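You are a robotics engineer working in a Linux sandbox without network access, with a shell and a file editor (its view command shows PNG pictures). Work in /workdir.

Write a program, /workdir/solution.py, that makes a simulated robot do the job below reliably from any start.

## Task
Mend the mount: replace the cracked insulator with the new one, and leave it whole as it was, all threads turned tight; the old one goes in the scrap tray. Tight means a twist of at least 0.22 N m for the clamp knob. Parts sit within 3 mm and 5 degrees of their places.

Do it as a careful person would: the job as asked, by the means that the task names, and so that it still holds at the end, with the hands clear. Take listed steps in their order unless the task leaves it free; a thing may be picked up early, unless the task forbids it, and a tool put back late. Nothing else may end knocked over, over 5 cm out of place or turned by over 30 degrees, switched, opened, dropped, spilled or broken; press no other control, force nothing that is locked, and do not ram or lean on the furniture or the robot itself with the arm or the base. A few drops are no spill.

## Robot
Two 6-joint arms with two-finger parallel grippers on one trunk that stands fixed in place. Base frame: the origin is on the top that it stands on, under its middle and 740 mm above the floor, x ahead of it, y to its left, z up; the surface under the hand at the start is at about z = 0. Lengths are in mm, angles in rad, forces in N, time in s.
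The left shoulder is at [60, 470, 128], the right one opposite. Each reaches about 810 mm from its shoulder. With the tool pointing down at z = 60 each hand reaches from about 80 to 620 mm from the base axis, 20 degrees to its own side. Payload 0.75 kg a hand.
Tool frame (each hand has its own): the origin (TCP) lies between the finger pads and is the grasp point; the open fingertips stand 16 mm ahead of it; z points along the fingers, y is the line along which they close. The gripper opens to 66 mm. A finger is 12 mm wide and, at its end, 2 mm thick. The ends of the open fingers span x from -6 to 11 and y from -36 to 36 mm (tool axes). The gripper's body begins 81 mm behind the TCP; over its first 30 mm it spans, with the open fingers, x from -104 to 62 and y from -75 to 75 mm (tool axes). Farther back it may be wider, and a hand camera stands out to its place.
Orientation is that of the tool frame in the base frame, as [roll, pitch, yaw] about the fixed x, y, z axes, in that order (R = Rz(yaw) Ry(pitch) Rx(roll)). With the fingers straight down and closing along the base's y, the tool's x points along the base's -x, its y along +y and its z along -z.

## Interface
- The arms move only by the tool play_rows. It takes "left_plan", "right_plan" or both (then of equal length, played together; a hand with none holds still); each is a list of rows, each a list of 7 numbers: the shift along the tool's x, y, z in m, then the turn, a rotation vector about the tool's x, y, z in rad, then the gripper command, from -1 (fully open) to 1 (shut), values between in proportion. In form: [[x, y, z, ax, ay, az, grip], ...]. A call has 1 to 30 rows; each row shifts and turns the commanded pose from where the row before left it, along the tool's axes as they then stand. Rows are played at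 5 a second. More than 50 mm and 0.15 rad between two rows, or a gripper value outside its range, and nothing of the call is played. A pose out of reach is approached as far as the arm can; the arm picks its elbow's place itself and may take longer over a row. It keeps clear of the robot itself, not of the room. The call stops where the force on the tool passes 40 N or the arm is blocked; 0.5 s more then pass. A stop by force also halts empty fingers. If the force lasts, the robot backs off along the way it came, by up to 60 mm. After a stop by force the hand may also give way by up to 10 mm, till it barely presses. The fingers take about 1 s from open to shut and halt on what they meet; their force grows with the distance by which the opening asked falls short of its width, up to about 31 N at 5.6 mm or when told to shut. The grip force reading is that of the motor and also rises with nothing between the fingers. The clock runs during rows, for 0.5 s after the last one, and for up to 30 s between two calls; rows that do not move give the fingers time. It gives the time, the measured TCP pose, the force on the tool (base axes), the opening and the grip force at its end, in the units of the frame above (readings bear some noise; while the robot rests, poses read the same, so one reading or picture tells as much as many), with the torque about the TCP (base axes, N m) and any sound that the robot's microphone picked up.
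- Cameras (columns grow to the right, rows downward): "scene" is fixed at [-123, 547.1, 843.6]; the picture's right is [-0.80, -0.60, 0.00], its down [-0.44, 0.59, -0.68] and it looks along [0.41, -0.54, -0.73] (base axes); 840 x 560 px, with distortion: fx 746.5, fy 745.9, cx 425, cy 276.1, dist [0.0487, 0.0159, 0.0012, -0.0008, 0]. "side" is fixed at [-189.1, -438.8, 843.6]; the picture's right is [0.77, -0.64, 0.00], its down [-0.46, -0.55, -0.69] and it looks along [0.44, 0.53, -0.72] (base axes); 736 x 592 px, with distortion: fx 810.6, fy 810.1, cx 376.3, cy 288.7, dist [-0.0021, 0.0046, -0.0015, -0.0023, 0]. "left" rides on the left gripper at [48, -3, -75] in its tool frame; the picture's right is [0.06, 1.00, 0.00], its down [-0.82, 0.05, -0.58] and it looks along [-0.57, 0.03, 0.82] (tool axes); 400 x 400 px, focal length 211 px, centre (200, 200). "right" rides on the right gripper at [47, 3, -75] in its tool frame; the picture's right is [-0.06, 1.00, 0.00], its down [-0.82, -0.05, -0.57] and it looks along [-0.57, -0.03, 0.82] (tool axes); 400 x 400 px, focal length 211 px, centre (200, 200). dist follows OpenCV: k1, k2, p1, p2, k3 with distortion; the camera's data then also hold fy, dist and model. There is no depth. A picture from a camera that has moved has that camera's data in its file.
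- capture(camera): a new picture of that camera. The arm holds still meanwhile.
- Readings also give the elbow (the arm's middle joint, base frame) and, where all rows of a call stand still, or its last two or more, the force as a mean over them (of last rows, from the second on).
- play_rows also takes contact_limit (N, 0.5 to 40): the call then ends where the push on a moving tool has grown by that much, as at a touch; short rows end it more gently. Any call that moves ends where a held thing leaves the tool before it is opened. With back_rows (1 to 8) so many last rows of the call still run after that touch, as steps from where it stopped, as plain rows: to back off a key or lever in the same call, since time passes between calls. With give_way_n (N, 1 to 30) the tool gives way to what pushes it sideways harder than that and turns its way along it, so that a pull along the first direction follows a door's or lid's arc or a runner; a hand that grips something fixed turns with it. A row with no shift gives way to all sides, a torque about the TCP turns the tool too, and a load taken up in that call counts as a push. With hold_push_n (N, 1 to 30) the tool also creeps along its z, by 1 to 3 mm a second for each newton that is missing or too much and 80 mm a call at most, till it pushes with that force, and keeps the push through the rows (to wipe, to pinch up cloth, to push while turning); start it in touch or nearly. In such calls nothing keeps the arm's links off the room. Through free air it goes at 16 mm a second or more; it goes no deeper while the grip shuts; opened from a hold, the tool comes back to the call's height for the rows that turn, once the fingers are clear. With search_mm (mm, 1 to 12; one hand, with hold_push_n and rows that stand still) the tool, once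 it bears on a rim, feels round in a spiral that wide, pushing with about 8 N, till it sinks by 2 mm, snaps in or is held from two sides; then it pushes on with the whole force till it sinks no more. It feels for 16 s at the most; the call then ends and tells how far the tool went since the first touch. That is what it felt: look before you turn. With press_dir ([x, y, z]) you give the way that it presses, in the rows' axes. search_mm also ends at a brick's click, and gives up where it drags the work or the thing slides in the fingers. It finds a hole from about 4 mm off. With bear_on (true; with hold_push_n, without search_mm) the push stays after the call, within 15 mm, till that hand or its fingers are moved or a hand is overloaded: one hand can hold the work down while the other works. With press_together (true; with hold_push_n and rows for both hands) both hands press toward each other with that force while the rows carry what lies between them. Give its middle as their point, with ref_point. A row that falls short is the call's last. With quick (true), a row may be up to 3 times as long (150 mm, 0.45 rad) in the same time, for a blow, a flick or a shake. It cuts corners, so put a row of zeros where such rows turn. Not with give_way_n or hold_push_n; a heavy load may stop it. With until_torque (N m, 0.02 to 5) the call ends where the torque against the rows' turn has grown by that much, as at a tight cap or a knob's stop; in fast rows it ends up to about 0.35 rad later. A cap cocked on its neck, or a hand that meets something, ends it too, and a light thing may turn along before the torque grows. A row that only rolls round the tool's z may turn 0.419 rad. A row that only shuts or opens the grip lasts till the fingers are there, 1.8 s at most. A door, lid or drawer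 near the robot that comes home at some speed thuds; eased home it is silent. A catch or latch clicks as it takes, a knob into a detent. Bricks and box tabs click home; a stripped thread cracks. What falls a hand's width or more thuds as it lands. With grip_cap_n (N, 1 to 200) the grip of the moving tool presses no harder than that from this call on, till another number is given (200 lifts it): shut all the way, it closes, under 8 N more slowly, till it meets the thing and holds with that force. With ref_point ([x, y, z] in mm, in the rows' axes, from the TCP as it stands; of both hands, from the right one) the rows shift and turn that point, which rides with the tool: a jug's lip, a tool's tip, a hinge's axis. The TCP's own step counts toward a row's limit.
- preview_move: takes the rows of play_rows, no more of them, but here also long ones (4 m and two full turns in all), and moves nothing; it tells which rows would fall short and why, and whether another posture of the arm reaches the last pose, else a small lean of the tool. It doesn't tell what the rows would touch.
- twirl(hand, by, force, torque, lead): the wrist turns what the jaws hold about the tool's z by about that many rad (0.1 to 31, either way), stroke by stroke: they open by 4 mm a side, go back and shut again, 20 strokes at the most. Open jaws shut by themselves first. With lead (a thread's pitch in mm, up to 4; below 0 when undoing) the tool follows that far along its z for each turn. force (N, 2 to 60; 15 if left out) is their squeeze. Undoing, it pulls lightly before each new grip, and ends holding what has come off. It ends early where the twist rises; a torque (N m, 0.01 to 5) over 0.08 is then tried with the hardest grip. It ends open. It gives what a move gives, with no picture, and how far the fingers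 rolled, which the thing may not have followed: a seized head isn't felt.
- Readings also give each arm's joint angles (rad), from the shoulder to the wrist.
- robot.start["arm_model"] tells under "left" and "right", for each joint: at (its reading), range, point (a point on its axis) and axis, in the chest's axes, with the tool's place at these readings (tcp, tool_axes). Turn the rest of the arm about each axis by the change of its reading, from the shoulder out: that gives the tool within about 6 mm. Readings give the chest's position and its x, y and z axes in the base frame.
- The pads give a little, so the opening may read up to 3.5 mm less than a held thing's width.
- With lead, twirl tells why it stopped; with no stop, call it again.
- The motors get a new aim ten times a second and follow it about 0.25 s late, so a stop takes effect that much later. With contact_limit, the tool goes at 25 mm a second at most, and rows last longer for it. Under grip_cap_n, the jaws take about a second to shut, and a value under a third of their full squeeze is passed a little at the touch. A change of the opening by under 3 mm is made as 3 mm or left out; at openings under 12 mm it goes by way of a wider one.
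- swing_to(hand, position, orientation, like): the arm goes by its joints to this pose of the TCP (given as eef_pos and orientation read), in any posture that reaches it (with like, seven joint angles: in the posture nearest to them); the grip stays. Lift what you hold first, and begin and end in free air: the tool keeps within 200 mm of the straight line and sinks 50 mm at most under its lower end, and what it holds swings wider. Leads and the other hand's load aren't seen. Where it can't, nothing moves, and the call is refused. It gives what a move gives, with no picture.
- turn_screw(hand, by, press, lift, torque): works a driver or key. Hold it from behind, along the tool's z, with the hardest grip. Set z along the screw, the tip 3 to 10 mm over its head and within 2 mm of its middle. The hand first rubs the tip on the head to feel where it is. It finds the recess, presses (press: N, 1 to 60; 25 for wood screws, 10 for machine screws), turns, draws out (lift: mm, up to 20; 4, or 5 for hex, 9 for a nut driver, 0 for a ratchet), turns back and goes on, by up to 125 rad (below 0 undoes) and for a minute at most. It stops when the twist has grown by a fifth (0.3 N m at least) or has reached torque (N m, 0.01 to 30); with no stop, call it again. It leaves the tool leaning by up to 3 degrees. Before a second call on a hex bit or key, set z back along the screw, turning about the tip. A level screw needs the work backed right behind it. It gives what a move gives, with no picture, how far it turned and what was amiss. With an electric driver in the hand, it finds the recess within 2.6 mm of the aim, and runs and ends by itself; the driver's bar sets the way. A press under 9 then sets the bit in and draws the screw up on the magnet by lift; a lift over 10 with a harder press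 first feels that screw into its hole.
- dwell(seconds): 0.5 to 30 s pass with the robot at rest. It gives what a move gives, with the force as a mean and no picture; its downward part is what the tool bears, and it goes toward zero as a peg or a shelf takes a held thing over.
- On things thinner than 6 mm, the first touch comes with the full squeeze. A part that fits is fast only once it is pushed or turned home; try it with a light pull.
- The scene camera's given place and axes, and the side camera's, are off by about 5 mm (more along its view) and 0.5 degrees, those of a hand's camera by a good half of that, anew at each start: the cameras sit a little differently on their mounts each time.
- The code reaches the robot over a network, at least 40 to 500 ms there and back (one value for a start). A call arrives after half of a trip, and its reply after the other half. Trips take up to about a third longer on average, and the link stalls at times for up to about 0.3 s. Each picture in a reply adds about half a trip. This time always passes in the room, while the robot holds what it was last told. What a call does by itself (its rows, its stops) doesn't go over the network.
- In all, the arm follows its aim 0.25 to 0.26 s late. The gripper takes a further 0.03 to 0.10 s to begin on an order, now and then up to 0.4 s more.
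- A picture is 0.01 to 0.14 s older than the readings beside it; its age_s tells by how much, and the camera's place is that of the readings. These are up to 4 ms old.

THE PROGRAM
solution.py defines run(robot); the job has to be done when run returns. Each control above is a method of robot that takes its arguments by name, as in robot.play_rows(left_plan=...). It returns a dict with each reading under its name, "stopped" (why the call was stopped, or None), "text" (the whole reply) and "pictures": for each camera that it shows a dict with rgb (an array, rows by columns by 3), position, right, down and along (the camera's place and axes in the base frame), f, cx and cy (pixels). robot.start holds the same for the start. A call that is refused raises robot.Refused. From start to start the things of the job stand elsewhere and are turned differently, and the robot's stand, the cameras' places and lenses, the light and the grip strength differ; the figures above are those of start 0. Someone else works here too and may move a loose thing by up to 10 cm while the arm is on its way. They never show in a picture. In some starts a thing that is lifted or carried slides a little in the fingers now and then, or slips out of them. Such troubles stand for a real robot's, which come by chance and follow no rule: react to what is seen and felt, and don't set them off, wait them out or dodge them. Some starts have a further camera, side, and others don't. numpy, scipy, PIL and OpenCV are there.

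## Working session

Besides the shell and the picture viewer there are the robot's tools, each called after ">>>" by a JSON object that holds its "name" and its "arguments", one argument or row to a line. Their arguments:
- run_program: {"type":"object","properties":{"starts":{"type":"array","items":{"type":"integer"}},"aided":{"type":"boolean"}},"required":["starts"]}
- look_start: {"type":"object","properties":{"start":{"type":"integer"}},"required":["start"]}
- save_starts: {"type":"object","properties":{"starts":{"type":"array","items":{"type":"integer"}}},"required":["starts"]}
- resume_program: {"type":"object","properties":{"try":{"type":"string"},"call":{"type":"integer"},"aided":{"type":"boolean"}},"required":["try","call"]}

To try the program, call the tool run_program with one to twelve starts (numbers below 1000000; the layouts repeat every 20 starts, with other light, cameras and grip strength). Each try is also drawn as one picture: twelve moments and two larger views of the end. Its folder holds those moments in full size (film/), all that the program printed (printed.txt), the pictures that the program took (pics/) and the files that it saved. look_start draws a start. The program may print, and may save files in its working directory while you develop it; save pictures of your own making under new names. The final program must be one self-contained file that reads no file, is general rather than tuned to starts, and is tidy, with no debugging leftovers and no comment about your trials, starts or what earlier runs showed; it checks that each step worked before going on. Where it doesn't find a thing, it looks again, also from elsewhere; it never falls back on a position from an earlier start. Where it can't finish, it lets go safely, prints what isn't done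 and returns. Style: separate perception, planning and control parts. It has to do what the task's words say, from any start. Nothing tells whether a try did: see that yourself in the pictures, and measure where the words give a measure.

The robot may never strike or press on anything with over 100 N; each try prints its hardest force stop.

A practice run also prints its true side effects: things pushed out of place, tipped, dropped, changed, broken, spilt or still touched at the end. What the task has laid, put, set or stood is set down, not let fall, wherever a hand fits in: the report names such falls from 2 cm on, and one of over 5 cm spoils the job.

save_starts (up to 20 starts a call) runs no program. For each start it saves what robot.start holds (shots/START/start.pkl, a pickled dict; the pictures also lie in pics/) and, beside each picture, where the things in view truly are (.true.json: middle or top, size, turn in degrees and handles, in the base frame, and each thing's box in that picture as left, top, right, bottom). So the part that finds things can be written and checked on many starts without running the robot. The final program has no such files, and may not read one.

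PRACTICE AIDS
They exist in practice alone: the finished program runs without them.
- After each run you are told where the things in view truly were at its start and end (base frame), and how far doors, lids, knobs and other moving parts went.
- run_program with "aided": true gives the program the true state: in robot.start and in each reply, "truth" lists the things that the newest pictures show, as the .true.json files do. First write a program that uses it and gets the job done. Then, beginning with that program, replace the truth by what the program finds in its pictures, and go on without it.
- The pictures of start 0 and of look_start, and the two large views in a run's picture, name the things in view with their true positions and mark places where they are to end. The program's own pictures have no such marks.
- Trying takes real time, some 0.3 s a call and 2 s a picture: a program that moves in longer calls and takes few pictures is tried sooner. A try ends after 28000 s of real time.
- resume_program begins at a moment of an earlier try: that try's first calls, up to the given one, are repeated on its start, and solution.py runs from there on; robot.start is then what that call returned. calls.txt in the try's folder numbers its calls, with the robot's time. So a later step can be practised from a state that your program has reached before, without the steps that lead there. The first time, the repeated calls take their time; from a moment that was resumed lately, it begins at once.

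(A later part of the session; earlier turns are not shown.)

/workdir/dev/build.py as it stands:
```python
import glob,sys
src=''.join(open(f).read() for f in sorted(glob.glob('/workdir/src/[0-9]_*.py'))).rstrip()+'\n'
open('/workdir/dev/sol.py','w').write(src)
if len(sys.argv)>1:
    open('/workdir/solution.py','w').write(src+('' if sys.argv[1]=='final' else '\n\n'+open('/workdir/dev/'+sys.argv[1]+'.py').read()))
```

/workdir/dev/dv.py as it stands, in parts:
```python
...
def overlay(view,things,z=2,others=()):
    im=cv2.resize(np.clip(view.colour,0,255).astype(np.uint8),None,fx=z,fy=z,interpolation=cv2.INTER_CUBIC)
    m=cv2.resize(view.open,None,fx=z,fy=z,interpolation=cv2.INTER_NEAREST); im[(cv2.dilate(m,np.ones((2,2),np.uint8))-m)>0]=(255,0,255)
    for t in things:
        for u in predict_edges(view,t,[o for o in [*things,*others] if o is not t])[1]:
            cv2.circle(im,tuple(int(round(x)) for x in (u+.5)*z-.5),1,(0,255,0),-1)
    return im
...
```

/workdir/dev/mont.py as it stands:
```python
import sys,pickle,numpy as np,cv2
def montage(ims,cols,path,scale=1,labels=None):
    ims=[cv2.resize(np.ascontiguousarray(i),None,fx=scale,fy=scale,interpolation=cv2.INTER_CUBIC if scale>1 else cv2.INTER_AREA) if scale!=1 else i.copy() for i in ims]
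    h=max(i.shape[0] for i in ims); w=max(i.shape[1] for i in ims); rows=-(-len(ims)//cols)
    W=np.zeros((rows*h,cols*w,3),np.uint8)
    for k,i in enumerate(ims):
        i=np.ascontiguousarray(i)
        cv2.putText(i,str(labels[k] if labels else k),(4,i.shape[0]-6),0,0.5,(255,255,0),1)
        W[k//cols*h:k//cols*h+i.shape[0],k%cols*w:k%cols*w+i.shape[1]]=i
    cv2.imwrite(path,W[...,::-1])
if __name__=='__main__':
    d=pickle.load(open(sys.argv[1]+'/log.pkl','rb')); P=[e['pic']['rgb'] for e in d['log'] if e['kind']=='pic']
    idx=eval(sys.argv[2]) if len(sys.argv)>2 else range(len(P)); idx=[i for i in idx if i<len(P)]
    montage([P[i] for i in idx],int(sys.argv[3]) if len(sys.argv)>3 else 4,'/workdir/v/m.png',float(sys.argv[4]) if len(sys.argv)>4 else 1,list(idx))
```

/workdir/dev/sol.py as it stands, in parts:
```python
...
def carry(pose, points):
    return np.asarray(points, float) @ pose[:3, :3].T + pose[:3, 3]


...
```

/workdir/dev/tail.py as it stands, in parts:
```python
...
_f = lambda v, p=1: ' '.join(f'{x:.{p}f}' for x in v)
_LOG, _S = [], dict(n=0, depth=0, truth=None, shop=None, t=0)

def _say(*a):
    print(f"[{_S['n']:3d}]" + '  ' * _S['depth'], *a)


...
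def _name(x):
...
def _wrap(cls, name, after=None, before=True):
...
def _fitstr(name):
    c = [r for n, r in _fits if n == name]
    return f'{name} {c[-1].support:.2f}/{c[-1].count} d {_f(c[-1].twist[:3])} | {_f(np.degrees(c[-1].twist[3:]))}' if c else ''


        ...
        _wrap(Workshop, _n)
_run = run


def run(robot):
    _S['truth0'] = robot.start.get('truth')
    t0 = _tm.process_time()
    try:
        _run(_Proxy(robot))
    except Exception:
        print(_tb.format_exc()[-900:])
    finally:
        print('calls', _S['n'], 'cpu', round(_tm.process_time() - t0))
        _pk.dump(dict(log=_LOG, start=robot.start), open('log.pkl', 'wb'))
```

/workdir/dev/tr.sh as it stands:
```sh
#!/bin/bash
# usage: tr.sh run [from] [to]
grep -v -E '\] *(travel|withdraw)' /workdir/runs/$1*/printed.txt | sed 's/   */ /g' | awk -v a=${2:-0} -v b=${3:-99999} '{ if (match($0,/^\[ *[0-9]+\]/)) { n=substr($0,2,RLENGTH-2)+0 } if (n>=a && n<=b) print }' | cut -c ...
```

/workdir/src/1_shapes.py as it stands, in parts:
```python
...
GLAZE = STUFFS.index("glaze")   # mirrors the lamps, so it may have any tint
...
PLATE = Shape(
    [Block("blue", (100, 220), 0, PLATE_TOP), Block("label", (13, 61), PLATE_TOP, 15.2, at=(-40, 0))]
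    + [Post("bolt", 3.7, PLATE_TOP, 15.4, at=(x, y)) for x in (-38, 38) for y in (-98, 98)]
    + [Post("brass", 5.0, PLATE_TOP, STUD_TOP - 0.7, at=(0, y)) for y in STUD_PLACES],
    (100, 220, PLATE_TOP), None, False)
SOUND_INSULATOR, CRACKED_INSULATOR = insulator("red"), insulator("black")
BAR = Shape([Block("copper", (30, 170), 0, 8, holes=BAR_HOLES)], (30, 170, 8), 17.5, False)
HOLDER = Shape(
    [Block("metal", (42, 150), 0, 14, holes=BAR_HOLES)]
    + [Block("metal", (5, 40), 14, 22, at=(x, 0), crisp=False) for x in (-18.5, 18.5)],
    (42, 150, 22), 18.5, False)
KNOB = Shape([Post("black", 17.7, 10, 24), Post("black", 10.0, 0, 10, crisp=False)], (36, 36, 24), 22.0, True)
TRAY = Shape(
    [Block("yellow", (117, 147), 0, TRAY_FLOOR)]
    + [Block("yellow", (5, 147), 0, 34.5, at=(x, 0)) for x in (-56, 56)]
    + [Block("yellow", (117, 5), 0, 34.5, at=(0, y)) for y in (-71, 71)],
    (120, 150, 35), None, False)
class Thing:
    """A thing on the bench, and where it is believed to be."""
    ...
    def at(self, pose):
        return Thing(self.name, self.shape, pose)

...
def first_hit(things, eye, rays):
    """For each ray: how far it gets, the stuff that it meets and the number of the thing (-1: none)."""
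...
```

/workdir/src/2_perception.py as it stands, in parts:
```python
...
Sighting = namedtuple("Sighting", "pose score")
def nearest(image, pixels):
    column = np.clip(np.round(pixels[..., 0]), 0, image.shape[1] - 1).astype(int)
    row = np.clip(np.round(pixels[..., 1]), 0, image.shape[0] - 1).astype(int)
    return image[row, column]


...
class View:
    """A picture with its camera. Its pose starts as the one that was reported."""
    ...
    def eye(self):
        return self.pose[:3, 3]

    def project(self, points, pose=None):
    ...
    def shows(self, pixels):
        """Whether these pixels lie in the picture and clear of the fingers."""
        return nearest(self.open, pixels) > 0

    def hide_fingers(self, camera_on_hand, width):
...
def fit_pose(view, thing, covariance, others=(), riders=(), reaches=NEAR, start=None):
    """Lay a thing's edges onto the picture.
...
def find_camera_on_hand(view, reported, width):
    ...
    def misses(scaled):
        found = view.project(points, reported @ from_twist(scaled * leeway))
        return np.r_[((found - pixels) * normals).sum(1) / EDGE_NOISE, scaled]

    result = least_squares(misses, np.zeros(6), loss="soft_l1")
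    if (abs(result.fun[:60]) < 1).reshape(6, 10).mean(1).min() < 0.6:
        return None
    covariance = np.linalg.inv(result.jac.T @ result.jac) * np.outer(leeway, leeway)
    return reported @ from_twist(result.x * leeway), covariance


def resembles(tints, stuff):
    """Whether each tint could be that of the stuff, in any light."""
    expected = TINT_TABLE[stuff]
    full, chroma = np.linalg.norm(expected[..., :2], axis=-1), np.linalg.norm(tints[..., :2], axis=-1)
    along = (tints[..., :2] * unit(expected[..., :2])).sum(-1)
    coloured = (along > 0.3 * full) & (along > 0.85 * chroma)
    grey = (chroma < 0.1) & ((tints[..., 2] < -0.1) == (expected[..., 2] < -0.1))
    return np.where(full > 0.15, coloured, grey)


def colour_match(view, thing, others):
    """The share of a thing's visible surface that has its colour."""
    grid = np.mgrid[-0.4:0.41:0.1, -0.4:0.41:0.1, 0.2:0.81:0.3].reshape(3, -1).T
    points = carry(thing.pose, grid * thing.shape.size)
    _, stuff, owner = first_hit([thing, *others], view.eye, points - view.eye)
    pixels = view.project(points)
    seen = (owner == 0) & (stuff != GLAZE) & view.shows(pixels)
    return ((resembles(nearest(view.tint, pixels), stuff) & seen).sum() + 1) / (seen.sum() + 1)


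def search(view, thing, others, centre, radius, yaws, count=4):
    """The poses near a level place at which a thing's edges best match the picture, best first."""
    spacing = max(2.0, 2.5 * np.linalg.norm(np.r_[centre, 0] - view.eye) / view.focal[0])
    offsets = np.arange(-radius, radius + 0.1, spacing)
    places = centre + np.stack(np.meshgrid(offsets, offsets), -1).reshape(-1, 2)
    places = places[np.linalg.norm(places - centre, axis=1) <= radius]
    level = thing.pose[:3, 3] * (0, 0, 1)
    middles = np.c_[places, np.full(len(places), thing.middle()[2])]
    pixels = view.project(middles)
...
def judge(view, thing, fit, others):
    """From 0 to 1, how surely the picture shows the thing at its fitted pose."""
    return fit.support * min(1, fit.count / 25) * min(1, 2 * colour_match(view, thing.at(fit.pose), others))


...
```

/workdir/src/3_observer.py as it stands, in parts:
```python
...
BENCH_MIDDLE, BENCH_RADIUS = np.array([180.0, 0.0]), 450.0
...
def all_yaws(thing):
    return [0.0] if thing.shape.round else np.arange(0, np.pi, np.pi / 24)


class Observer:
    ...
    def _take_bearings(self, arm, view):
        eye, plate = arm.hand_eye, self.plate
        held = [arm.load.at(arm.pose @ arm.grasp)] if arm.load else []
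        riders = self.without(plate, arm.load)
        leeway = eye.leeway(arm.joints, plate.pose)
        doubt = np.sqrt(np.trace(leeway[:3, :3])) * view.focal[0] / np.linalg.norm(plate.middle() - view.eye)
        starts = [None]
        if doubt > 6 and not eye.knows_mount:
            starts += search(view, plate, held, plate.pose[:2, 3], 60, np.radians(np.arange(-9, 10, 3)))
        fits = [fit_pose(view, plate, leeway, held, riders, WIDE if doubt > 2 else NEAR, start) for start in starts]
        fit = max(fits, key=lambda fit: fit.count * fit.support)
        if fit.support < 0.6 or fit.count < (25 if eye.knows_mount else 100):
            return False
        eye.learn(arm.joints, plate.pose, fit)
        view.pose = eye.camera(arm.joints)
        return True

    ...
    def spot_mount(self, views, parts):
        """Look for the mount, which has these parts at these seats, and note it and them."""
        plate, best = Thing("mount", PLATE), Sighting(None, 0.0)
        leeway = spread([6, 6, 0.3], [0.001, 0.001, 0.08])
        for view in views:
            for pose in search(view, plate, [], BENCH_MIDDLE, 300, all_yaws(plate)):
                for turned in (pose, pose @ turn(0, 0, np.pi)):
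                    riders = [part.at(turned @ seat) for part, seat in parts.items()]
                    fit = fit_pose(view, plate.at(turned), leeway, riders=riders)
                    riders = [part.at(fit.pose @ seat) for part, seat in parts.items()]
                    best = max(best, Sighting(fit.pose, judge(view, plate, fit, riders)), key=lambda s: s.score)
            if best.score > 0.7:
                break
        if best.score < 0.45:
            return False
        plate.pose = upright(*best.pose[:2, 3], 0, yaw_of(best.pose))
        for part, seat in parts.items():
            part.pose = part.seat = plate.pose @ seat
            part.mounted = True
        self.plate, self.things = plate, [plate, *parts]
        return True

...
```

```bash
cd /workdir; for s in 1 2 4 5; do echo "== $s"; grep -E '^Setback|!!' runs/016_start$s/printed.txt | sed 's/   */ /g' | cut -c1-170 | head -8; done; dev/tr.sh 016_start2 283 311 | cut -c1-180
cat > dev/pv.py <<'EOF'
# usage: pv.py run n1 n2 ... [z=..]: pictures of these calls with the believed edges
from dv import *
import sys
SH={'mount':PLATE,'clamp knob':KNOB,'insulator':SOUND_INSULATOR,'new insulator':SOUND_INSULATOR,'cracked insulator':CRACKED_INSULATOR,'feed bar':BAR,'holder':HOLDER,'scrap tray':TRAY}
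def load(run): return pickle.load(open(glob.glob(f'/workdir/runs/{run}*/log.pkl')[0],'rb'))
def entry(d,n):
    e=[e for e in d['log'] if e['n']==n][0]
    v=View(list(e['r']['pictures'].values())[0])
    if 'view_pose' in e: v.pose=e['view_pose']; v.hide_fingers(e['X'],e['width'])
    return e,v,[Thing(a,SH[a],p) for a,p in e.get('things',[])]
if __name__=='__main__':
    ims=[];d=None;z=1.5;raw=False
    for a in sys.argv[1:]:
        if '_' in a: d=load(a)
        elif a.startswith('z='): z=float(a[2:])
        elif a=='raw': raw=not raw
        else:
            e,v,T=entry(d,int(a)); ims.append(overlay(v,[] if raw else T,z))
    h=max(i.shape[0] for i in ims); w=max(i.shape[1] for i in ims); c=min(len(ims),max(1,1300//w))
    out=np.zeros((h*((len(ims)+c-1)//c),w*c,3),np.uint8)
    for k,i in enumerate(ims): out[k//c*h:k//c*h+i.shape[0],k%c*w:k%c*w+i.shape[1]]=i
    cv2.imwrite('/workdir/v/m.png',out[...,::-1])
EOF
cd dev && python pv.py z=1.05 016_start0 8 10 016_start3 8 016_start1 226 016_start2 315 327
```

```text
== 1
Setback: the cracked insulator does not stand where it was put.
Setback: the cracked insulator is not where it was.
Setback: the cracked insulator is not where it was.
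Setback: the cracked insulator is not where it was.
Setback: the cracked insulator is not where it was.
== 2
[286] !! stopped in row 6 (left hand): the held thing left the tool; the commanded pose is now the measured one | None | []
Setback: the left hand was stopped: stopped in row 6 (left hand): the held thing left the tool; the commanded pose is now the measured one.
[297] !! stopped in row 3 (left hand): the force on the tool passed its limit at 44 N (the readings are from after the stop); the commanded pose is now the measured one |
Setback: the left hand was stopped: stopped in row 3 (left hand): the force on the tool passed its limit at 44 N (the readings are from after the stop); the commanded pos
[308] !! stopped in row 3 (left hand): the force on the tool passed its limit at 41 N (the readings are from after the stop); the commanded pose is now the measured one |
Setback: the left hand was stopped: stopped in row 3 (left hand): the force on the tool passed its limit at 41 N (the readings are from after the stop); the commanded pos
[319] !! stopped in row 3 (left hand): the force on the tool passed its limit at 42 N (the readings are from after the stop); the commanded pose is now the measured one |
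Setback: the left hand was stopped: stopped in row 3 (left hand): the force on the tool passed its limit at 42 N (the readings are from after the stop); the commanded pos
== 4
Setback: the cracked insulator does not stand where it was put.
Setback: the cracked insulator is not where it was.
Setback: the cracked insulator is not where it was.
Setback: the cracked insulator is not where it was.
Setback: the cracked insulator is not where it was.
== 5
Setback: the cracked insulator does not stand where it was put.
Setback: the cracked insulator is not where it was.
Setback: the cracked insulator is not where it was.
Setback: the cracked insulator is not where it was.
Setback: the cracked insulator is not where it was.
[284] look left (384.6 180.6 37.9 yaw -90 lean 0.5) mount 1.00/29 d -0.1 -0.1 -0.1 | -0.0 0.0 -0.0
 feed bar 1.00/222 d 0.1 -0.1 0.1 | -0.4 -0.2 0.1 grasp 0.3 0.1 17.0 at (384.5 180.9 20.9 yaw 0 lean 0.4) TRUE 383.7 180.3 foot 20.0 tilt 0
[286] !! stopped in row 6 (left hand): the held thing left the tool; the commanded pose is now the measured one | None | []
[286] RAISED Setback the left hand was stopped: stopped in row 6 (left hand): the held thing left the tool; the commanded pose is now the measured one
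Setback: the left hand was stopped: stopped in row 6 (left hand): the held thing left the tool; the commanded pose is now the measured one.
[286] get_clear
[289] put_on feed bar
[289] find feed bar
[291] look left (233.2 229.1 199.0 yaw -55 lean 0.5) mount 0.93/187 d 0.4 -1.2 1.3 | -0.1 -0.1 -0.1
[291] spot feed bar True (345.5 138.3 -0.8 yaw -1 lean 0.1) TRUE 343.9 139.1 foot 0.0 tilt 0
[291] pick left feed bar
[294] look left (340.5 136.6 52.1 yaw -89 lean 1.0) mount 0.82/111 d 3.5 2.9 -0.9 | -0.5 -0.7 -1.3
[294] confirm True feed bar 1.00/133 d -5.1 0.4 1.2 | 0.1 0.0 1.2 (340.3 138.7 0.4 yaw 0 lean 0.2) TRUE 343.9 139.1 foot 0.0 tilt 0
[297] !! stopped in row 3 (left hand): the force on the tool passed its limit at 44 N (the readings are from after the stop); the commanded pose is now the measured one | None | ['
[297] RAISED Setback the left hand was stopped: stopped in row 3 (left hand): the force on the tool passed its limit at 44 N (the readings are from after the stop); the commanded p
Setback: the left hand was stopped: stopped in row 3 (left hand): the force on the tool passed its limit at 44 N (the readings are from after the stop); the commanded pose is now t
[297] get_clear
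[300] put_on feed bar
[300] pick left feed bar
[303] look left (342.3 139.3 51.0 yaw -90 lean 0.4) mount 0.92/72 d -2.9 -0.8 1.0 | 0.6 0.6 0.5
[303] confirm True feed bar 1.00/203 d 4.3 0.6 -0.5 | -0.4 -0.0 -0.8 (344.6 139.3 -0.2 yaw -0 lean 0.2) TRUE 343.9 139.1 foot 0.0 tilt 0
[308] !! stopped in row 3 (left hand): the force on the tool passed its limit at 41 N (the readings are from after the stop); the commanded pose is now the measured one | None | ['
[308] RAISED Setback the left hand was stopped: stopped in row 3 (left hand): the force on the tool passed its limit at 41 N (the readings are from after the stop); the commanded p
Setback: the left hand was stopped: stopped in row 3 (left hand): the force on the tool passed its limit at 41 N (the readings are from after the stop); the commanded pose is now t
[308] get_clear
```

View /workdir/v/m.png

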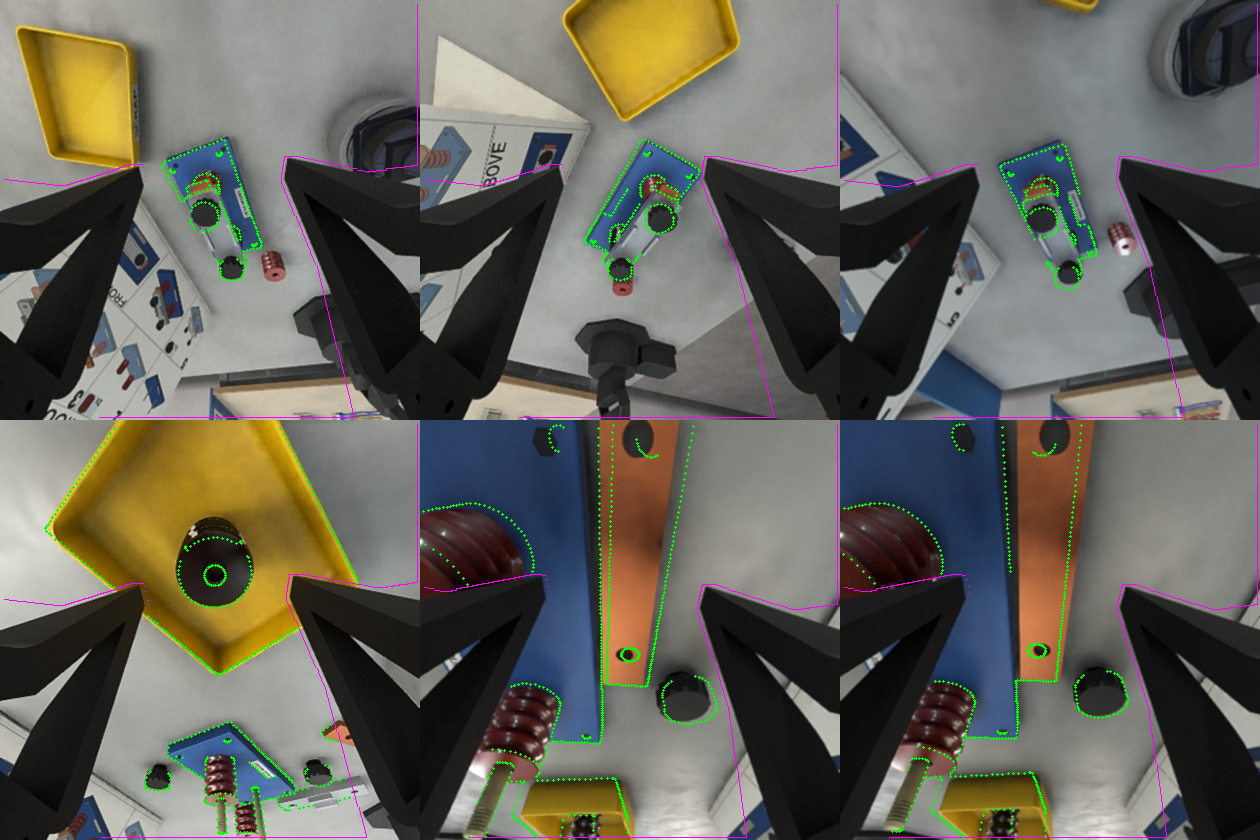

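```bash
cd /workdir && python - <<'EOF'
p='src/2_perception.py'; s=open(p).read()
old=s[s.index('def colour_match'):s.index('def search')]
new='''def colour_match(view, thing, others):
    """The share of a thing's visible surface that has its colour. A glare on its glaze is left out."""
    grid = np.mgrid[-0.4:0.41:0.1, -0.4:0.41:0.1, 0.2:0.81:0.3].reshape(3, -1).T
    points = carry(thing.pose, grid * thing.shape.size)
    _, stuff, owner = first_hit([thing, *others], view.eye, points - view.eye)
    pixels = view.project(points)
    alike = resembles(nearest(view.tint, pixels), np.where(stuff == GLAZE, thing.shape.solids[0].stuff, stuff))
    seen = (owner == 0) & (alike | (stuff != GLAZE)) & view.shows(pixels)
    return ((alike & seen).sum() + 1) / (seen.sum() + 1)


'''
s=s.replace(old,new)
s=s.replace('''    grey = (chroma < 0.1) & ((tints[..., 2] < -0.1) == (expected[..., 2] < -0.1))
''','''    dark = expected[..., 2] < -0.1
    grey = (chroma < np.where(dark, 0.15, 0.1)) & ((tints[..., 2] < -0.1) == dark)
''')
open(p,'w').write(s)
p='src/3_observer.py'; s=open(p).read()
s=s.replace("fit.count < (25 if eye.knows_mount else 100)","fit.count < (25 if eye.knows_mount else 55)")
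old=s[s.index("            for pose in search(view, plate, [], BENCH_MIDDLE"):s.index("            if best.score > 0.7:")]
new='''            for pose in search(view, plate, [], BENCH_MIDDLE, 300, all_yaws(plate)):
                riders = [part.at(pose @ seat) for part, seat in parts.items()]
                fit = fit_pose(view, plate.at(pose), leeway, riders=riders)
                riders = [part.at(fit.pose @ seat) for part, seat in parts.items()]
                best = max(best, Sighting(fit.pose, judge(view, plate, fit, riders)), key=lambda s: s.score)
'''
s=s.replace(old,new)
s=s.replace("np.arange(0, np.pi, np.pi / 24)","np.arange(-np.pi / 2, np.pi / 2, np.pi / 24)")
open(p,'w').write(s)
p='dev/tail.py'; s=open(p).read()
s=s.replace('''def _say(*a):
    print(f"[{_S['n']:3d}]" + '  ' * _S['depth'], *a)''','''_TR, _print = open('trace.txt', 'w'), print


def _say(*a):
    _print(f"[{_S['n']:3d}]" + '  ' * _S['depth'], *a, file=_TR, flush=True)


def print(*a):
    _say('PRINT', *a)
    _print(f"[{_S['n']}]", *[str(x)[:100] for x in a])''')
s=s.replace("print(_tb.format_exc()[-900:])","_say(_tb.format_exc()); print(_tb.format_exc().strip().split('\\n')[-1])")
s=s.replace('''    c = [r for n, r in _fits if n == name]
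    return f'{name} {c[-1].support:.2f}''','''    c = [r for n, r in _fits if n == name]
    if name == 'mount': c.sort(key=lambda r: r.count * r.support)
    return f'{name} {c[-1].support:.2f}''')
s=s.replace('''            return r
        return call''','''            if 'left the tool' in (r.get('stopped') or '') and _S['truth0']:
                s._r.dwell(seconds=2)
                for cam in ('scene', 'left' if 'left_plan' in kw else 'right'):
                    for t in s._r.capture(camera=cam)['truth']:
                        arm = [a for a in _S['shop'].arms if a.load]
                        if 'centre' in t and arm and t['name'].split()[-1] in arm[0].load.name: _say('SLIP', cam, 'from', _name(arm[0].load.pose), 'now', _f(r[arm[0].side + '_eef_pos']), t['name'], t['centre'], 'tilt', t['tilt'], t['foot_top_z'], t['yaw'])
            return r
        return call''')
s=s.replace("_run = run\n","_wrap(Workshop, '__init__', lambda o, r, *a: _S.update(shop=o), False)\n_run = run\n")
open(p,'w').write(s)
EOF
sed -i 's#/printed.txt#/trace.txt#' dev/tr.sh; python dev/build.py tail && python -c "import solution"; rm -f trace.txt
```

```text
(no output)
```

>>> {"name": "run_program", "arguments": {
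  "starts": [0,1,3,4,5,7,8,9],
  "aided": true
}}

```text
start 0: the program ran to its end; ended at 957 s after 436 calls; force stops 0; side effects: none; picture: runs/017_start0/film.png
truly, at the start (base frame, mm): insulator middle [173.0, 208.0, 23.0], turned -57.0 degrees; insulator middle [230.0, -5.0, 38.0], turned -90.0 degrees; copper feed bar middle [230.0, 50.0, 64.0], turned -90.0 degrees; electrode holder middle [230.0, 50.0, 79.0], turned -90.0 degrees; clamp knob middle [230.0, 105.0, 94.0], turned -90.0 degrees; clamp knob middle [230.0, -5.0, 94.0], turned -90.0 degrees; cracked insulator middle [230.0, 105.0, 38.0], turned -90.0 degrees; scrap tray top [339.0, -162.0, 4.0], turned -119.0 degrees; scrap tray middle [339.0, -162.0, 18.0], turned -119.0 degrees; leaflet middle [454.0, 168.0, 133.0], turned -90.0 degrees
truly, at the end (base frame, mm): insulator middle [230.0, 105.0, 38.0], turned -72.0 degrees; insulator middle [230.0, -5.0, 38.0], turned -90.0 degrees; copper feed bar middle [230.0, 49.0, 64.0], turned -90.0 degrees; electrode holder middle [231.0, 49.0, 79.0], turned -90.0 degrees; clamp knob middle [230.0, 105.0, 94.0], turned -9.0 degrees; clamp knob middle [230.0, -5.0, 94.0], turned -84.0 degrees; cracked insulator middle [337.0, -162.0, 27.0], turned -16.0 degrees; scrap tray top [339.0, -161.0, 4.0], turned -119.0 degrees; leaflet middle [454.0, 168.0, 133.0], turned -90.0 degrees; scrap tray middle [339.0, -161.0, 18.0], turned -119.0 degrees
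[19] [np.float64(0.7199989824989824), np.float64(0.03334870409338494)]
[246] Setback: the feed bar is not where it was.
[373] The clamp knob is tight: the wrist reads 0.41 N m.
[432] The clamp knob is tight: the wrist reads 0.42 N m.
[436] calls 436 cpu 52

start 1: the program ran to its end; ended at 146 s after 62 calls; force stops 0; side effects: none; picture: runs/017_start1/film.png
truly, at the start (base frame, mm): insulator middle [352.0, 257.0, 23.0], turned -142.0 degrees; insulator middle [280.0, 45.0, 38.0], turned -90.0 degrees; copper feed bar middle [280.0, 100.0, 64.0], turned -90.0 degrees; electrode holder middle [280.0, 100.0, 79.0], turned -90.0 degrees; clamp knob middle [280.0, 155.0, 94.0], turned -90.0 degrees; clamp knob middle [280.0, 45.0, 94.0], turned -90.0 degrees; cracked insulator middle [280.0, 155.0, 38.0], turned -90.0 degrees; scrap tray top [133.0, -198.0, 4.0], turned -82.0 degrees; scrap tray middle [133.0, -198.0, 18.0], turned -82.0 degrees
truly, at the end (base frame, mm): insulator middle [352.0, 257.0, 23.0], turned -142.0 degrees; insulator middle [280.0, 45.0, 38.0], turned -90.0 degrees; copper feed bar middle [280.0, 100.0, 64.0], turned -90.0 degrees; electrode holder middle [280.0, 100.0, 79.0], turned -90.0 degrees; clamp knob middle [280.0, 155.0, 94.0], turned -90.0 degrees; clamp knob middle [280.0, 45.0, 99.0], turned 49.0 degrees; cracked insulator middle [280.0, 155.0, 38.0], turned -90.0 degrees; scrap tray top [133.0, -198.0, 4.0], turned -82.0 degrees; scrap tray middle [133.0, -198.0, 18.0], turned -82.0 degrees
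[19] [np.float64(0.7500955458272531), np.float64(0.21891534391534392)]
[47] Setback: the left hand was stopped: stopped in row 3 (left hand): the held thing left the tool; the 
[59] <run_path>.Failure: the clamp knob was not found
[59] calls 59 cpu 28

start 3: the program ran to its end; ended at 868 s after 401 calls; force stops 0; side effects: none; picture: runs/017_start3/film.png
truly, at the start (base frame, mm): insulator middle [136.0, 242.0, 23.0], turned -79.0 degrees; insulator middle [230.0, 95.0, 38.0], turned -90.0 degrees; copper feed bar middle [230.0, 150.0, 64.0], turned -90.0 degrees; electrode holder middle [230.0, 150.0, 79.0], turned -90.0 degrees; clamp knob middle [230.0, 205.0, 94.0], turned -90.0 degrees; clamp knob middle [230.0, 95.0, 94.0], turned -90.0 degrees; cracked insulator middle [230.0, 205.0, 38.0], turned -90.0 degrees; scrap tray top [113.0, -168.0, 4.0], turned -124.0 degrees; leaflet middle [482.0, 27.0, 133.0], turned -87.0 degrees
truly, at the end (base frame, mm): insulator middle [229.0, 205.0, 38.0], turned -124.0 degrees; insulator middle [230.0, 95.0, 38.0], turned -90.0 degrees; copper feed bar middle [231.0, 150.0, 64.0], turned -90.0 degrees; electrode holder middle [230.0, 149.0, 79.0], turned -90.0 degrees; clamp knob middle [230.0, 205.0, 94.0], turned 10.0 degrees; clamp knob middle [230.0, 95.0, 94.0], turned -52.0 degrees; cracked insulator middle [112.0, -169.0, 27.0], turned -1.0 degrees; scrap tray top [113.0, -167.0, 4.0], turned -124.0 degrees
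[19] [np.float64(0.7390656359807771), np.float64(0.35637659971183994)]
[332] The clamp knob is tight: the wrist reads 0.45 N m.
[398] The clamp knob is tight: the wrist reads 0.40 N m.
[401] calls 401 cpu 40

start 4: the program ran to its end; ended at 128 s after 56 calls; force stops 0; side effects: none; picture: runs/017_start4/film.png
truly, at the start (base frame, mm): insulator middle [339.0, 143.0, 23.0], turned 161.0 degrees; insulator middle [230.0, 95.0, 38.0], turned -90.0 degrees; copper feed bar middle [230.0, 150.0, 64.0], turned -90.0 degrees; electrode holder middle [230.0, 150.0, 79.0], turned -90.0 degrees; clamp knob middle [230.0, 205.0, 94.0], turned -90.0 degrees; clamp knob middle [230.0, 95.0, 94.0], turned -90.0 degrees; cracked insulator middle [230.0, 205.0, 38.0], turned -90.0 degrees; scrap tray top [251.0, -195.0, 4.0], turned -59.0 degrees; scrap tray middle [251.0, -195.0, 18.0], turned -59.0 degrees
truly, at the end (base frame, mm): insulator middle [339.0, 143.0, 23.0], turned 161.0 degrees; insulator middle [230.0, 95.0, 38.0], turned -90.0 degrees; copper feed bar middle [230.0, 150.0, 64.0], turned -90.0 degrees; electrode holder middle [230.0, 150.0, 79.0], turned -90.0 degrees; clamp knob middle [230.0, 205.0, 94.0], turned -90.0 degrees; clamp knob middle [230.0, 95.0, 97.0], turned 164.0 degrees; cracked insulator middle [230.0, 205.0, 38.0], turned -90.0 degrees; scrap tray top [251.0, -195.0, 4.0], turned -59.0 degrees; scrap tray middle [251.0, -195.0, 18.0], turned -59.0 degrees
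[19] [np.float64(0.742004240025875), np.float64(0.3560840969117494)]
[41] Setback: the left hand was stopped: stopped in row 1 (left hand): the held thing left the tool; the 
[53] <run_path>.Failure: the clamp knob was not found
[53] calls 53 cpu 41

start 5: the program ran to its end; ended at 264 s after 125 calls; force stops 0; side effects: none; picture: runs/017_start5/film.png
truly, at the start (base frame, mm): insulator middle [90.0, 129.0, 23.0], turned -96.0 degrees; insulator middle [230.0, 95.0, 38.0], turned -90.0 degrees; copper feed bar middle [230.0, 150.0, 64.0], turned -90.0 degrees; electrode holder middle [230.0, 150.0, 79.0], turned -90.0 degrees; clamp knob middle [230.0, 205.0, 94.0], turned -90.0 degrees; clamp knob middle [230.0, 95.0, 94.0], turned -90.0 degrees; cracked insulator middle [230.0, 205.0, 38.0], turned -90.0 degrees; scrap tray top [204.0, -194.0, 4.0], turned -59.0 degrees; leaflet middle [451.0, 176.0, 133.0], turned -71.0 degrees; scrap tray middle [204.0, -194.0, 18.0], turned -59.0 degrees
truly, at the end (base frame, mm): insulator middle [90.0, 129.0, 23.0], turned -96.0 degrees; insulator middle [230.0, 95.0, 38.0], turned -90.0 degrees; copper feed bar middle [230.0, 150.0, 64.0], turned -90.0 degrees; electrode holder middle [230.0, 150.0, 79.0], turned -90.0 degrees; clamp knob middle [230.0, 205.0, 99.0], turned 65.0 degrees; clamp knob middle [112.0, 199.0, 12.0], turned 141.0 degrees; cracked insulator middle [230.0, 205.0, 38.0], turned -90.0 degrees; scrap tray top [204.0, -194.0, 4.0], turned -59.0 degrees; leaflet middle [451.0, 176.0, 133.0], turned -71.0 degrees; scrap tray middle [204.0, -194.0, 18.0], turned -59.0 degrees
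[19] [np.float64(0.7314105398250349), np.float64(0.361324568781078)]
[110] Setback: the left hand was stopped: stopped in row 2 (left hand): the held thing left the tool; the 
[122] <run_path>.Failure: the clamp knob was not found
[122] calls 122 cpu 36

start 7: the program ran to its end; ended at 1079 s after 513 calls; force stops 0; side effects: none; picture: runs/017_start7/film.png
truly, at the start (base frame, mm): insulator middle [154.0, 145.0, 23.0], turned -41.0 degrees; insulator middle [230.0, -5.0, 38.0], turned -90.0 degrees; copper feed bar middle [230.0, 50.0, 64.0], turned -90.0 degrees; electrode holder middle [230.0, 50.0, 79.0], turned -90.0 degrees; clamp knob middle [230.0, 105.0, 94.0], turned -90.0 degrees; clamp knob middle [230.0, -5.0, 94.0], turned -90.0 degrees; cracked insulator middle [230.0, 105.0, 38.0], turned -90.0 degrees; scrap tray top [129.0, -157.0, 4.0], turned -68.0 degrees; leaflet middle [542.0, -23.0, 133.0], turned -88.0 degrees; scrap tray middle [129.0, -157.0, 18.0], turned -68.0 degrees
truly, at the end (base frame, mm): insulator middle [230.0, 105.0, 38.0], turned -84.0 degrees; insulator middle [230.0, -5.0, 38.0], turned -90.0 degrees; copper feed bar middle [231.0, 49.0, 64.0], turned -90.0 degrees; electrode holder middle [230.0, 49.0, 79.0], turned -90.0 degrees; clamp knob middle [230.0, 105.0, 101.0], turned -16.0 degrees; clamp knob middle [230.0, -5.0, 94.0], turned 73.0 degrees; cracked insulator middle [129.0, -158.0, 27.0], turned -1.0 degrees; scrap tray top [129.0, -157.0, 4.0], turned -68.0 degrees
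[19] [np.float64(0.776273173546599), np.float64(0.024713804713804716)]
[216] Setback: the cracked insulator is not where it was.
[225] Setback: the cracked insulator is not where it was.
[437] The clamp knob is tight: the wrist reads 0.40 N m.
[499] Setback: the left hand was stopped: stopped in row 4 (left hand): the held thing left the tool; the 
[510] <run_path>.Failure: the clamp knob was not found
[510] calls 510 cpu 55

start 8: the program ran to its end; ended at 145 s after 66 calls; force stops 1, the hardest at 40 N; side effects: none; picture: runs/017_start8/film.png
truly, at the start (base frame, mm): insulator middle [119.0, 227.0, 23.0], turned 108.0 degrees; insulator middle [230.0, -5.0, 38.0], turned -90.0 degrees; copper feed bar middle [230.0, 50.0, 64.0], turned -90.0 degrees; electrode holder middle [230.0, 50.0, 79.0], turned -90.0 degrees; clamp knob middle [230.0, 105.0, 94.0], turned -90.0 degrees; clamp knob middle [230.0, -5.0, 94.0], turned -90.0 degrees; cracked insulator middle [230.0, 105.0, 38.0], turned -90.0 degrees; scrap tray top [98.0, -186.0, 4.0], turned -111.0 degrees; leaflet middle [503.0, 126.0, 133.0], turned -91.0 degrees; scrap tray middle [98.0, -186.0, 18.0], turned -111.0 degrees
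truly, at the end (base frame, mm): insulator middle [119.0, 227.0, 23.0], turned 108.0 degrees; insulator middle [230.0, -5.0, 38.0], turned -90.0 degrees; copper feed bar middle [230.0, 50.0, 64.0], turned -90.0 degrees; electrode holder middle [230.0, 50.0, 79.0], turned -90.0 degrees; clamp knob middle [230.0, 105.0, 94.0], turned -90.0 degrees; clamp knob middle [230.0, -5.0, 98.0], turned 102.0 degrees; cracked insulator middle [230.0, 105.0, 38.0], turned -90.0 degrees; scrap tray top [98.0, -186.0, 4.0], turned -111.0 degrees; scrap tray middle [98.0, -186.0, 18.0], turned -111.0 degrees
[19] [np.float64(0.7547468145507361), np.float64(0.026176048186617593)]
[50] Setback: the right hand was stopped: stopped in row 5 (right hand): the force on the tool passed its
[63] <run_path>.Failure: the clamp knob was not found
[63] calls 63 cpu 29

start 9: the program ran to its end; ended at 180 s after 72 calls; force stops 0; side effects: none; picture: runs/017_start9/film.png
truly, at the start (base frame, mm): insulator middle [313.0, 165.0, 23.0], turned 49.0 degrees; insulator middle [280.0, -55.0, 38.0], turned -90.0 degrees; copper feed bar middle [280.0, 0.0, 64.0], turned -90.0 degrees; electrode holder middle [280.0, 0.0, 79.0], turned -90.0 degrees; clamp knob middle [280.0, 55.0, 94.0], turned -90.0 degrees; clamp knob middle [280.0, -55.0, 94.0], turned -90.0 degrees; cracked insulator middle [280.0, 55.0, 38.0], turned -90.0 degrees; scrap tray top [215.0, -196.0, 4.0], turned -105.0 degrees; leaflet middle [481.0, 77.0, 133.0], turned -87.0 degrees; scrap tray middle [215.0, -196.0, 18.0], turned -105.0 degrees
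truly, at the end (base frame, mm): insulator middle [313.0, 165.0, 23.0], turned 49.0 degrees; insulator middle [280.0, -55.0, 38.0], turned -90.0 degrees; copper feed bar middle [280.0, 0.0, 64.0], turned -90.0 degrees; electrode holder middle [280.0, 0.0, 79.0], turned -90.0 degrees; clamp knob middle [280.0, 55.0, 94.0], turned -90.0 degrees; clamp knob middle [280.0, -55.0, 99.0], turned 52.0 degrees; cracked insulator middle [280.0, 55.0, 38.0], turned -90.0 degrees; scrap tray top [215.0, -196.0, 4.0], turned -105.0 degrees; scrap tray middle [215.0, -196.0, 18.0], turned -105.0 degrees
[19] [np.float64(0.7842710070306301), np.float64(0.19336893006852948)]
[57] Setback: the right hand was stopped: stopped in row 3 (right hand): the held thing left the tool; th
[69] <run_path>.Failure: the clamp knob was not found
[69] calls 69 cpu 41
```

```bash
cd /workdir; dev/tr.sh 017_start1 20 48 | cut -c1-170; echo; dev/tr.sh 017_start4 25 42| cut -c1-170;  echo; dev/tr.sh 017_start8 34 51| cut -c1-170; echo; dev/tr.sh 017_start7 486 500| cut -c1-170
```

```text
[ 21] look left (299.0 48.1 142.5 yaw 144 lean 0.1) mount 1.00/117 d -1.3 -0.7 -1.3 | 0.1 -0.3 -0.1
[ 24] roll 5.40 (294.5 48.8 103.3 yaw 93 lean 0.2) F 2 -0 3 T [0.09, 0.35, -0.04] w 35.3
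[ 25] press (294.5 48.8 109.3 yaw 93 lean 0.2) e -0.1 0.0 -5.7 | 0.0 0.1 0.1 F 0 1 -19 w 35.5
[ 30] roll 5.40 (294.7 49.8 104.1 yaw 92 lean 0.5) F -0 3 -6 T [-0.01, 0.42, -0.04] w 34.6
[ 31] press (294.7 49.8 110.1 yaw 92 lean 0.5) e 0.0 0.1 -5.6 | 0.1 0.0 0.1 F -1 2 -21 w 34.6
[ 37] roll 5.40 (294.9 48.7 105.8 yaw 93 lean 0.1) F 1 -1 3 T [0.25, 0.38, -0.07] w 34.9
[ 38] press (294.9 48.7 111.8 yaw 93 lean 0.1) e 0.2 0.2 -5.5 | 0.2 0.2 0.4 F -3 5 -28 w 34.9
[ 43] roll 5.40 (294.9 49.3 108.2 yaw 93 lean 0.5) F 1 1 0 T [0.18, 0.3, -0.07] w 35.7
[ 44] press (294.9 49.3 114.2 yaw 93 lean 0.5) e 0.0 0.4 -3.7 | 0.4 0.2 0.4 F -4 6 -22 w 35.3
[ 45] press (294.9 49.3 119.2 yaw 93 lean 0.5) e -0.1 1.2 -6.3 | 0.6 0.3 0.4 F -3 6 -26 w 35.1
[ 47] !! stopped in row 3 (left hand): the held thing left the tool; the commanded pose is now the measured one | None | []
[ 47] SLIP scene from (294.4 52.9 100.3 yaw 0 lean 1.8) now 284.5 53.9 143.6 clamp knob [280.0, 155.0, 94.0] tilt 0 [82.0, 106.0] -90.0
[ 47] SLIP scene from (294.4 52.9 100.3 yaw 0 lean 1.8) now 284.5 53.9 143.6 clamp knob [280.0, 45.0, 99.0] tilt 0 [87.0, 111.0] 49.0
[ 47] SLIP left from (294.4 52.9 100.3 yaw 0 lean 1.8) now 284.5 53.9 143.6 clamp knob [280.0, 155.0, 94.0] tilt 0 [82.0, 106.0] -90.0
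[ 47] SLIP left from (294.4 52.9 100.3 yaw 0 lean 1.8) now 284.5 53.9 143.6 clamp knob [280.0, 45.0, 99.0] tilt 0 [87.0, 111.0] 49.0
[ 47] RAISED Setback the left hand was stopped: stopped in row 3 (left hand): the held thing left the tool; the commanded pose is now the measured one
[ 47] PRINT Setback: the left hand was stopped: stopped in row 3 (left hand): the held thing left the tool; the commanded pose is now the measured one.
[ 47] get_clear

[ 25] roll 5.40 (230.8 96.2 103.1 yaw 88 lean 0.2) F 0 -1 2 T [0.11, 0.3, -0.04] w 35.1
[ 26] press (230.8 96.2 109.1 yaw 88 lean 0.2) e 0.2 0.2 -5.6 | 0.1 -0.0 0.2 F 0 -2 -21 w 34.7
[ 32] roll 5.40 (231.0 97.1 105.7 yaw 89 lean 0.4) F 2 -4 11 T [0.02, -0.05, -0.03] w 35.1
[ 33] press (231.0 97.1 111.7 yaw 89 lean 0.4) e 0.1 0.9 -3.7 | 0.4 0.1 0.3 F 2 -3 -20 w 35.1
[ 34] press (231.0 97.1 116.7 yaw 89 lean 0.4) e 0.1 1.2 -7.9 | 0.6 0.1 0.2 F 0 0 -25 w 35.1
[ 35] press (231.0 97.1 121.7 yaw 89 lean 0.4) e 0.3 1.8 -10.1 | 1.0 0.4 0.3 F 0 2 -32 w 35.1
[ 41] !! stopped in row 1 (left hand): the held thing left the tool; the commanded pose is now the measured one | None | []
[ 41] SLIP scene from (231.4 101.9 102.8 yaw 0 lean 2.7) now 223.4 81.1 155.2 clamp knob [230.0, 205.0, 94.0] tilt 0 [82.0, 106.0] -90.0
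[ 41] SLIP scene from (231.4 101.9 102.8 yaw 0 lean 2.7) now 223.4 81.1 155.2 clamp knob [230.0, 95.0, 97.0] tilt 0 [85.0, 109.0] 164.0
[ 41] SLIP left from (231.4 101.9 102.8 yaw 0 lean 2.7) now 223.4 81.1 155.2 clamp knob [230.0, 205.0, 94.0] tilt 0 [82.0, 106.0] -90.0
[ 41] SLIP left from (231.4 101.9 102.8 yaw 0 lean 2.7) now 223.4 81.1 155.2 clamp knob [230.0, 95.0, 97.0] tilt 0 [85.0, 109.0] 164.0
[ 41] RAISED Setback the left hand was stopped: stopped in row 1 (left hand): the held thing left the tool; the commanded pose is now the measured one
[ 41] PRINT Setback: the left hand was stopped: stopped in row 1 (left hand): the held thing left the tool; the commanded pose is now the measured one.
[ 41] get_clear

[ 36] roll 5.40 (221.1 -20.6 105.0 yaw -136 lean 0.1) F 1 2 8 T [0.22, 0.01, -0.02] w 35.5
[ 37] press (221.1 -20.6 111.0 yaw -136 lean 0.1) e -0.4 -0.2 -4.9 | -0.1 0.2 0.3 F -3 -6 -27 w 35.8
[ 43] roll 5.40 (220.6 -20.8 104.2 yaw -136 lean 0.6) F 1 8 12 T [-0.15, -0.01, -0.06] w 35.5
[ 44] press (220.6 -20.8 110.2 yaw -136 lean 0.6) e -0.7 -0.8 -3.6 | -0.3 0.2 -0.3 F -3 -6 -22 w 35.5
[ 45] press (220.6 -20.8 115.2 yaw -136 lean 0.6) e -1.2 -1.4 -7.8 | -0.5 0.3 -0.3 F -2 -6 -27 w 35.5
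[ 46] press (220.6 -20.8 120.2 yaw -136 lean 0.6) e -1.6 -1.6 -12.0 | -1.7 0.6 -0.2 F -4 -9 -30 w 35.5
[ 49] look right (217.2 -24.0 124.3 yaw -136 lean 3.9) mount 1.00/50 d -0.4 -0.2 -0.1 | 0.0 -0.0 -0.0
 NO clamp knob 0.37/19 d 3.7 3.7 -4.4 | -0.8 0.8 -0.0 grasp 0.2 -0.1 18.3 at (215.7 -25.6 105.6 yaw -0 lean 3.2) TRUE 221.4 -20.5 foot 86.0 tilt 0
[ 49] park right
[ 50] !! stopped in row 5 (right hand): the force on the tool passed its limit at 40 N (the readings are from after the stop); the commanded pose is now the measured one 
[ 50] RAISED Setback the right hand was stopped: stopped in row 5 (right hand): the force on the tool passed its limit at 40 N (the readings are from after the stop); the
[ 50] PRINT Setback: the right hand was stopped: stopped in row 5 (right hand): the force on the tool passed its limit at 40 N (the readings are from after the stop); the
[ 50] get_clear
[ 51] !! stopped in row 2 (right hand): the held thing left the tool; the commanded pose is now the measured one | None | ['stops so far: 1, the hardest at 40 N']
[ 51] SLIP scene from (214.7 -23.4 106.2 yaw -19 lean 1.4) now 223.7 -5.1 131.6 clamp knob [230.0, 105.0, 94.0] tilt 0 [82.0, 106.0] -90.0
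[ 51] SLIP scene from (214.7 -23.4 106.2 yaw -19 lean 1.4) now 223.7 -5.1 131.6 clamp knob [230.0, -5.0, 98.0] tilt 0 [86.0, 110.0] 102.0
[ 51] SLIP right from (214.7 -23.4 106.2 yaw -19 lean 1.4) now 223.7 -5.1 131.6 clamp knob [230.0, 105.0, 94.0] tilt 0 [82.0, 106.0] -90.0
[ 51] SLIP right from (214.7 -23.4 106.2 yaw -19 lean 1.4) now 223.7 -5.1 131.6 clamp knob [230.0, -5.0, 98.0] tilt 0 [86.0, 110.0] 102.0

[488] reach (231.3 103.2 119.5 yaw 90 lean 0.2) n=6 e -0.2 -0.6 5.2 | -0.4 -0.0 0.0 F -1 0 18 w 34.6
[489] look left (230.8 101.8 124.3 yaw 90 lean 0.3) mount 1.00/86 d -0.2 0.3 -0.1 | -0.1 0.0 0.0
 clamp knob 0.82/40 d 0.6 0.4 -8.7 | -0.1 0.1 -0.0 grasp -3.1 -0.1 33.8 at (231.0 104.7 90.5 yaw 30 lean 0.5) TRUE 231.2 104.7 foot 89.0 tilt 1
[494] reach (230.9 102.5 128.2 yaw 90 lean 0.4) n=5 e 0.4 0.4 0.8 | 0.0 -0.0 0.0 F 3 -2 19 w 34.6
[495] look left (230.8 102.4 128.8 yaw 90 lean 0.4) mount 1.00/83 d -0.2 0.1 0.0 | -0.1 0.0 -0.0
 clamp knob 0.80/40 d -0.5 -0.7 -4.6 | -0.1 0.0 -0.0 grasp -2.2 0.0 38.4 at (231.0 104.8 90.4 yaw 30 lean 0.2) TRUE 231.2 105.7 foot 89.0 tilt 0
[499] !! stopped in row 4 (left hand): the held thing left the tool; the commanded pose is now the measured one | None | []
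[499] SLIP scene from (231.5 105.7 91.4 yaw 30 lean 0.3) now 235.1 104.8 139.6 clamp knob [230.0, 105.0, 101.0] tilt 0 [89.0, 113.0] -16.0
[499] SLIP scene from (231.5 105.7 91.4 yaw 30 lean 0.3) now 235.1 104.8 139.6 clamp knob [230.0, -5.0, 94.0] tilt 0 [82.0, 106.0] 73.0
[499] SLIP left from (231.5 105.7 91.4 yaw 30 lean 0.3) now 235.1 104.8 139.6 clamp knob [230.0, 105.0, 101.0] tilt 0 [89.0, 113.0] -16.0
[499] SLIP left from (231.5 105.7 91.4 yaw 30 lean 0.3) now 235.1 104.8 139.6 clamp knob [230.0, -5.0, 94.0] tilt 0 [82.0, 106.0] 73.0
[499] RAISED Setback the left hand was stopped: stopped in row 4 (left hand): the held thing left the tool; the commanded pose is now the measured one
[499] PRINT Setback: the left hand was stopped: stopped in row 4 (left hand): the held thing left the tool; the commanded pose is now the measured one.
[499] get_clear
```

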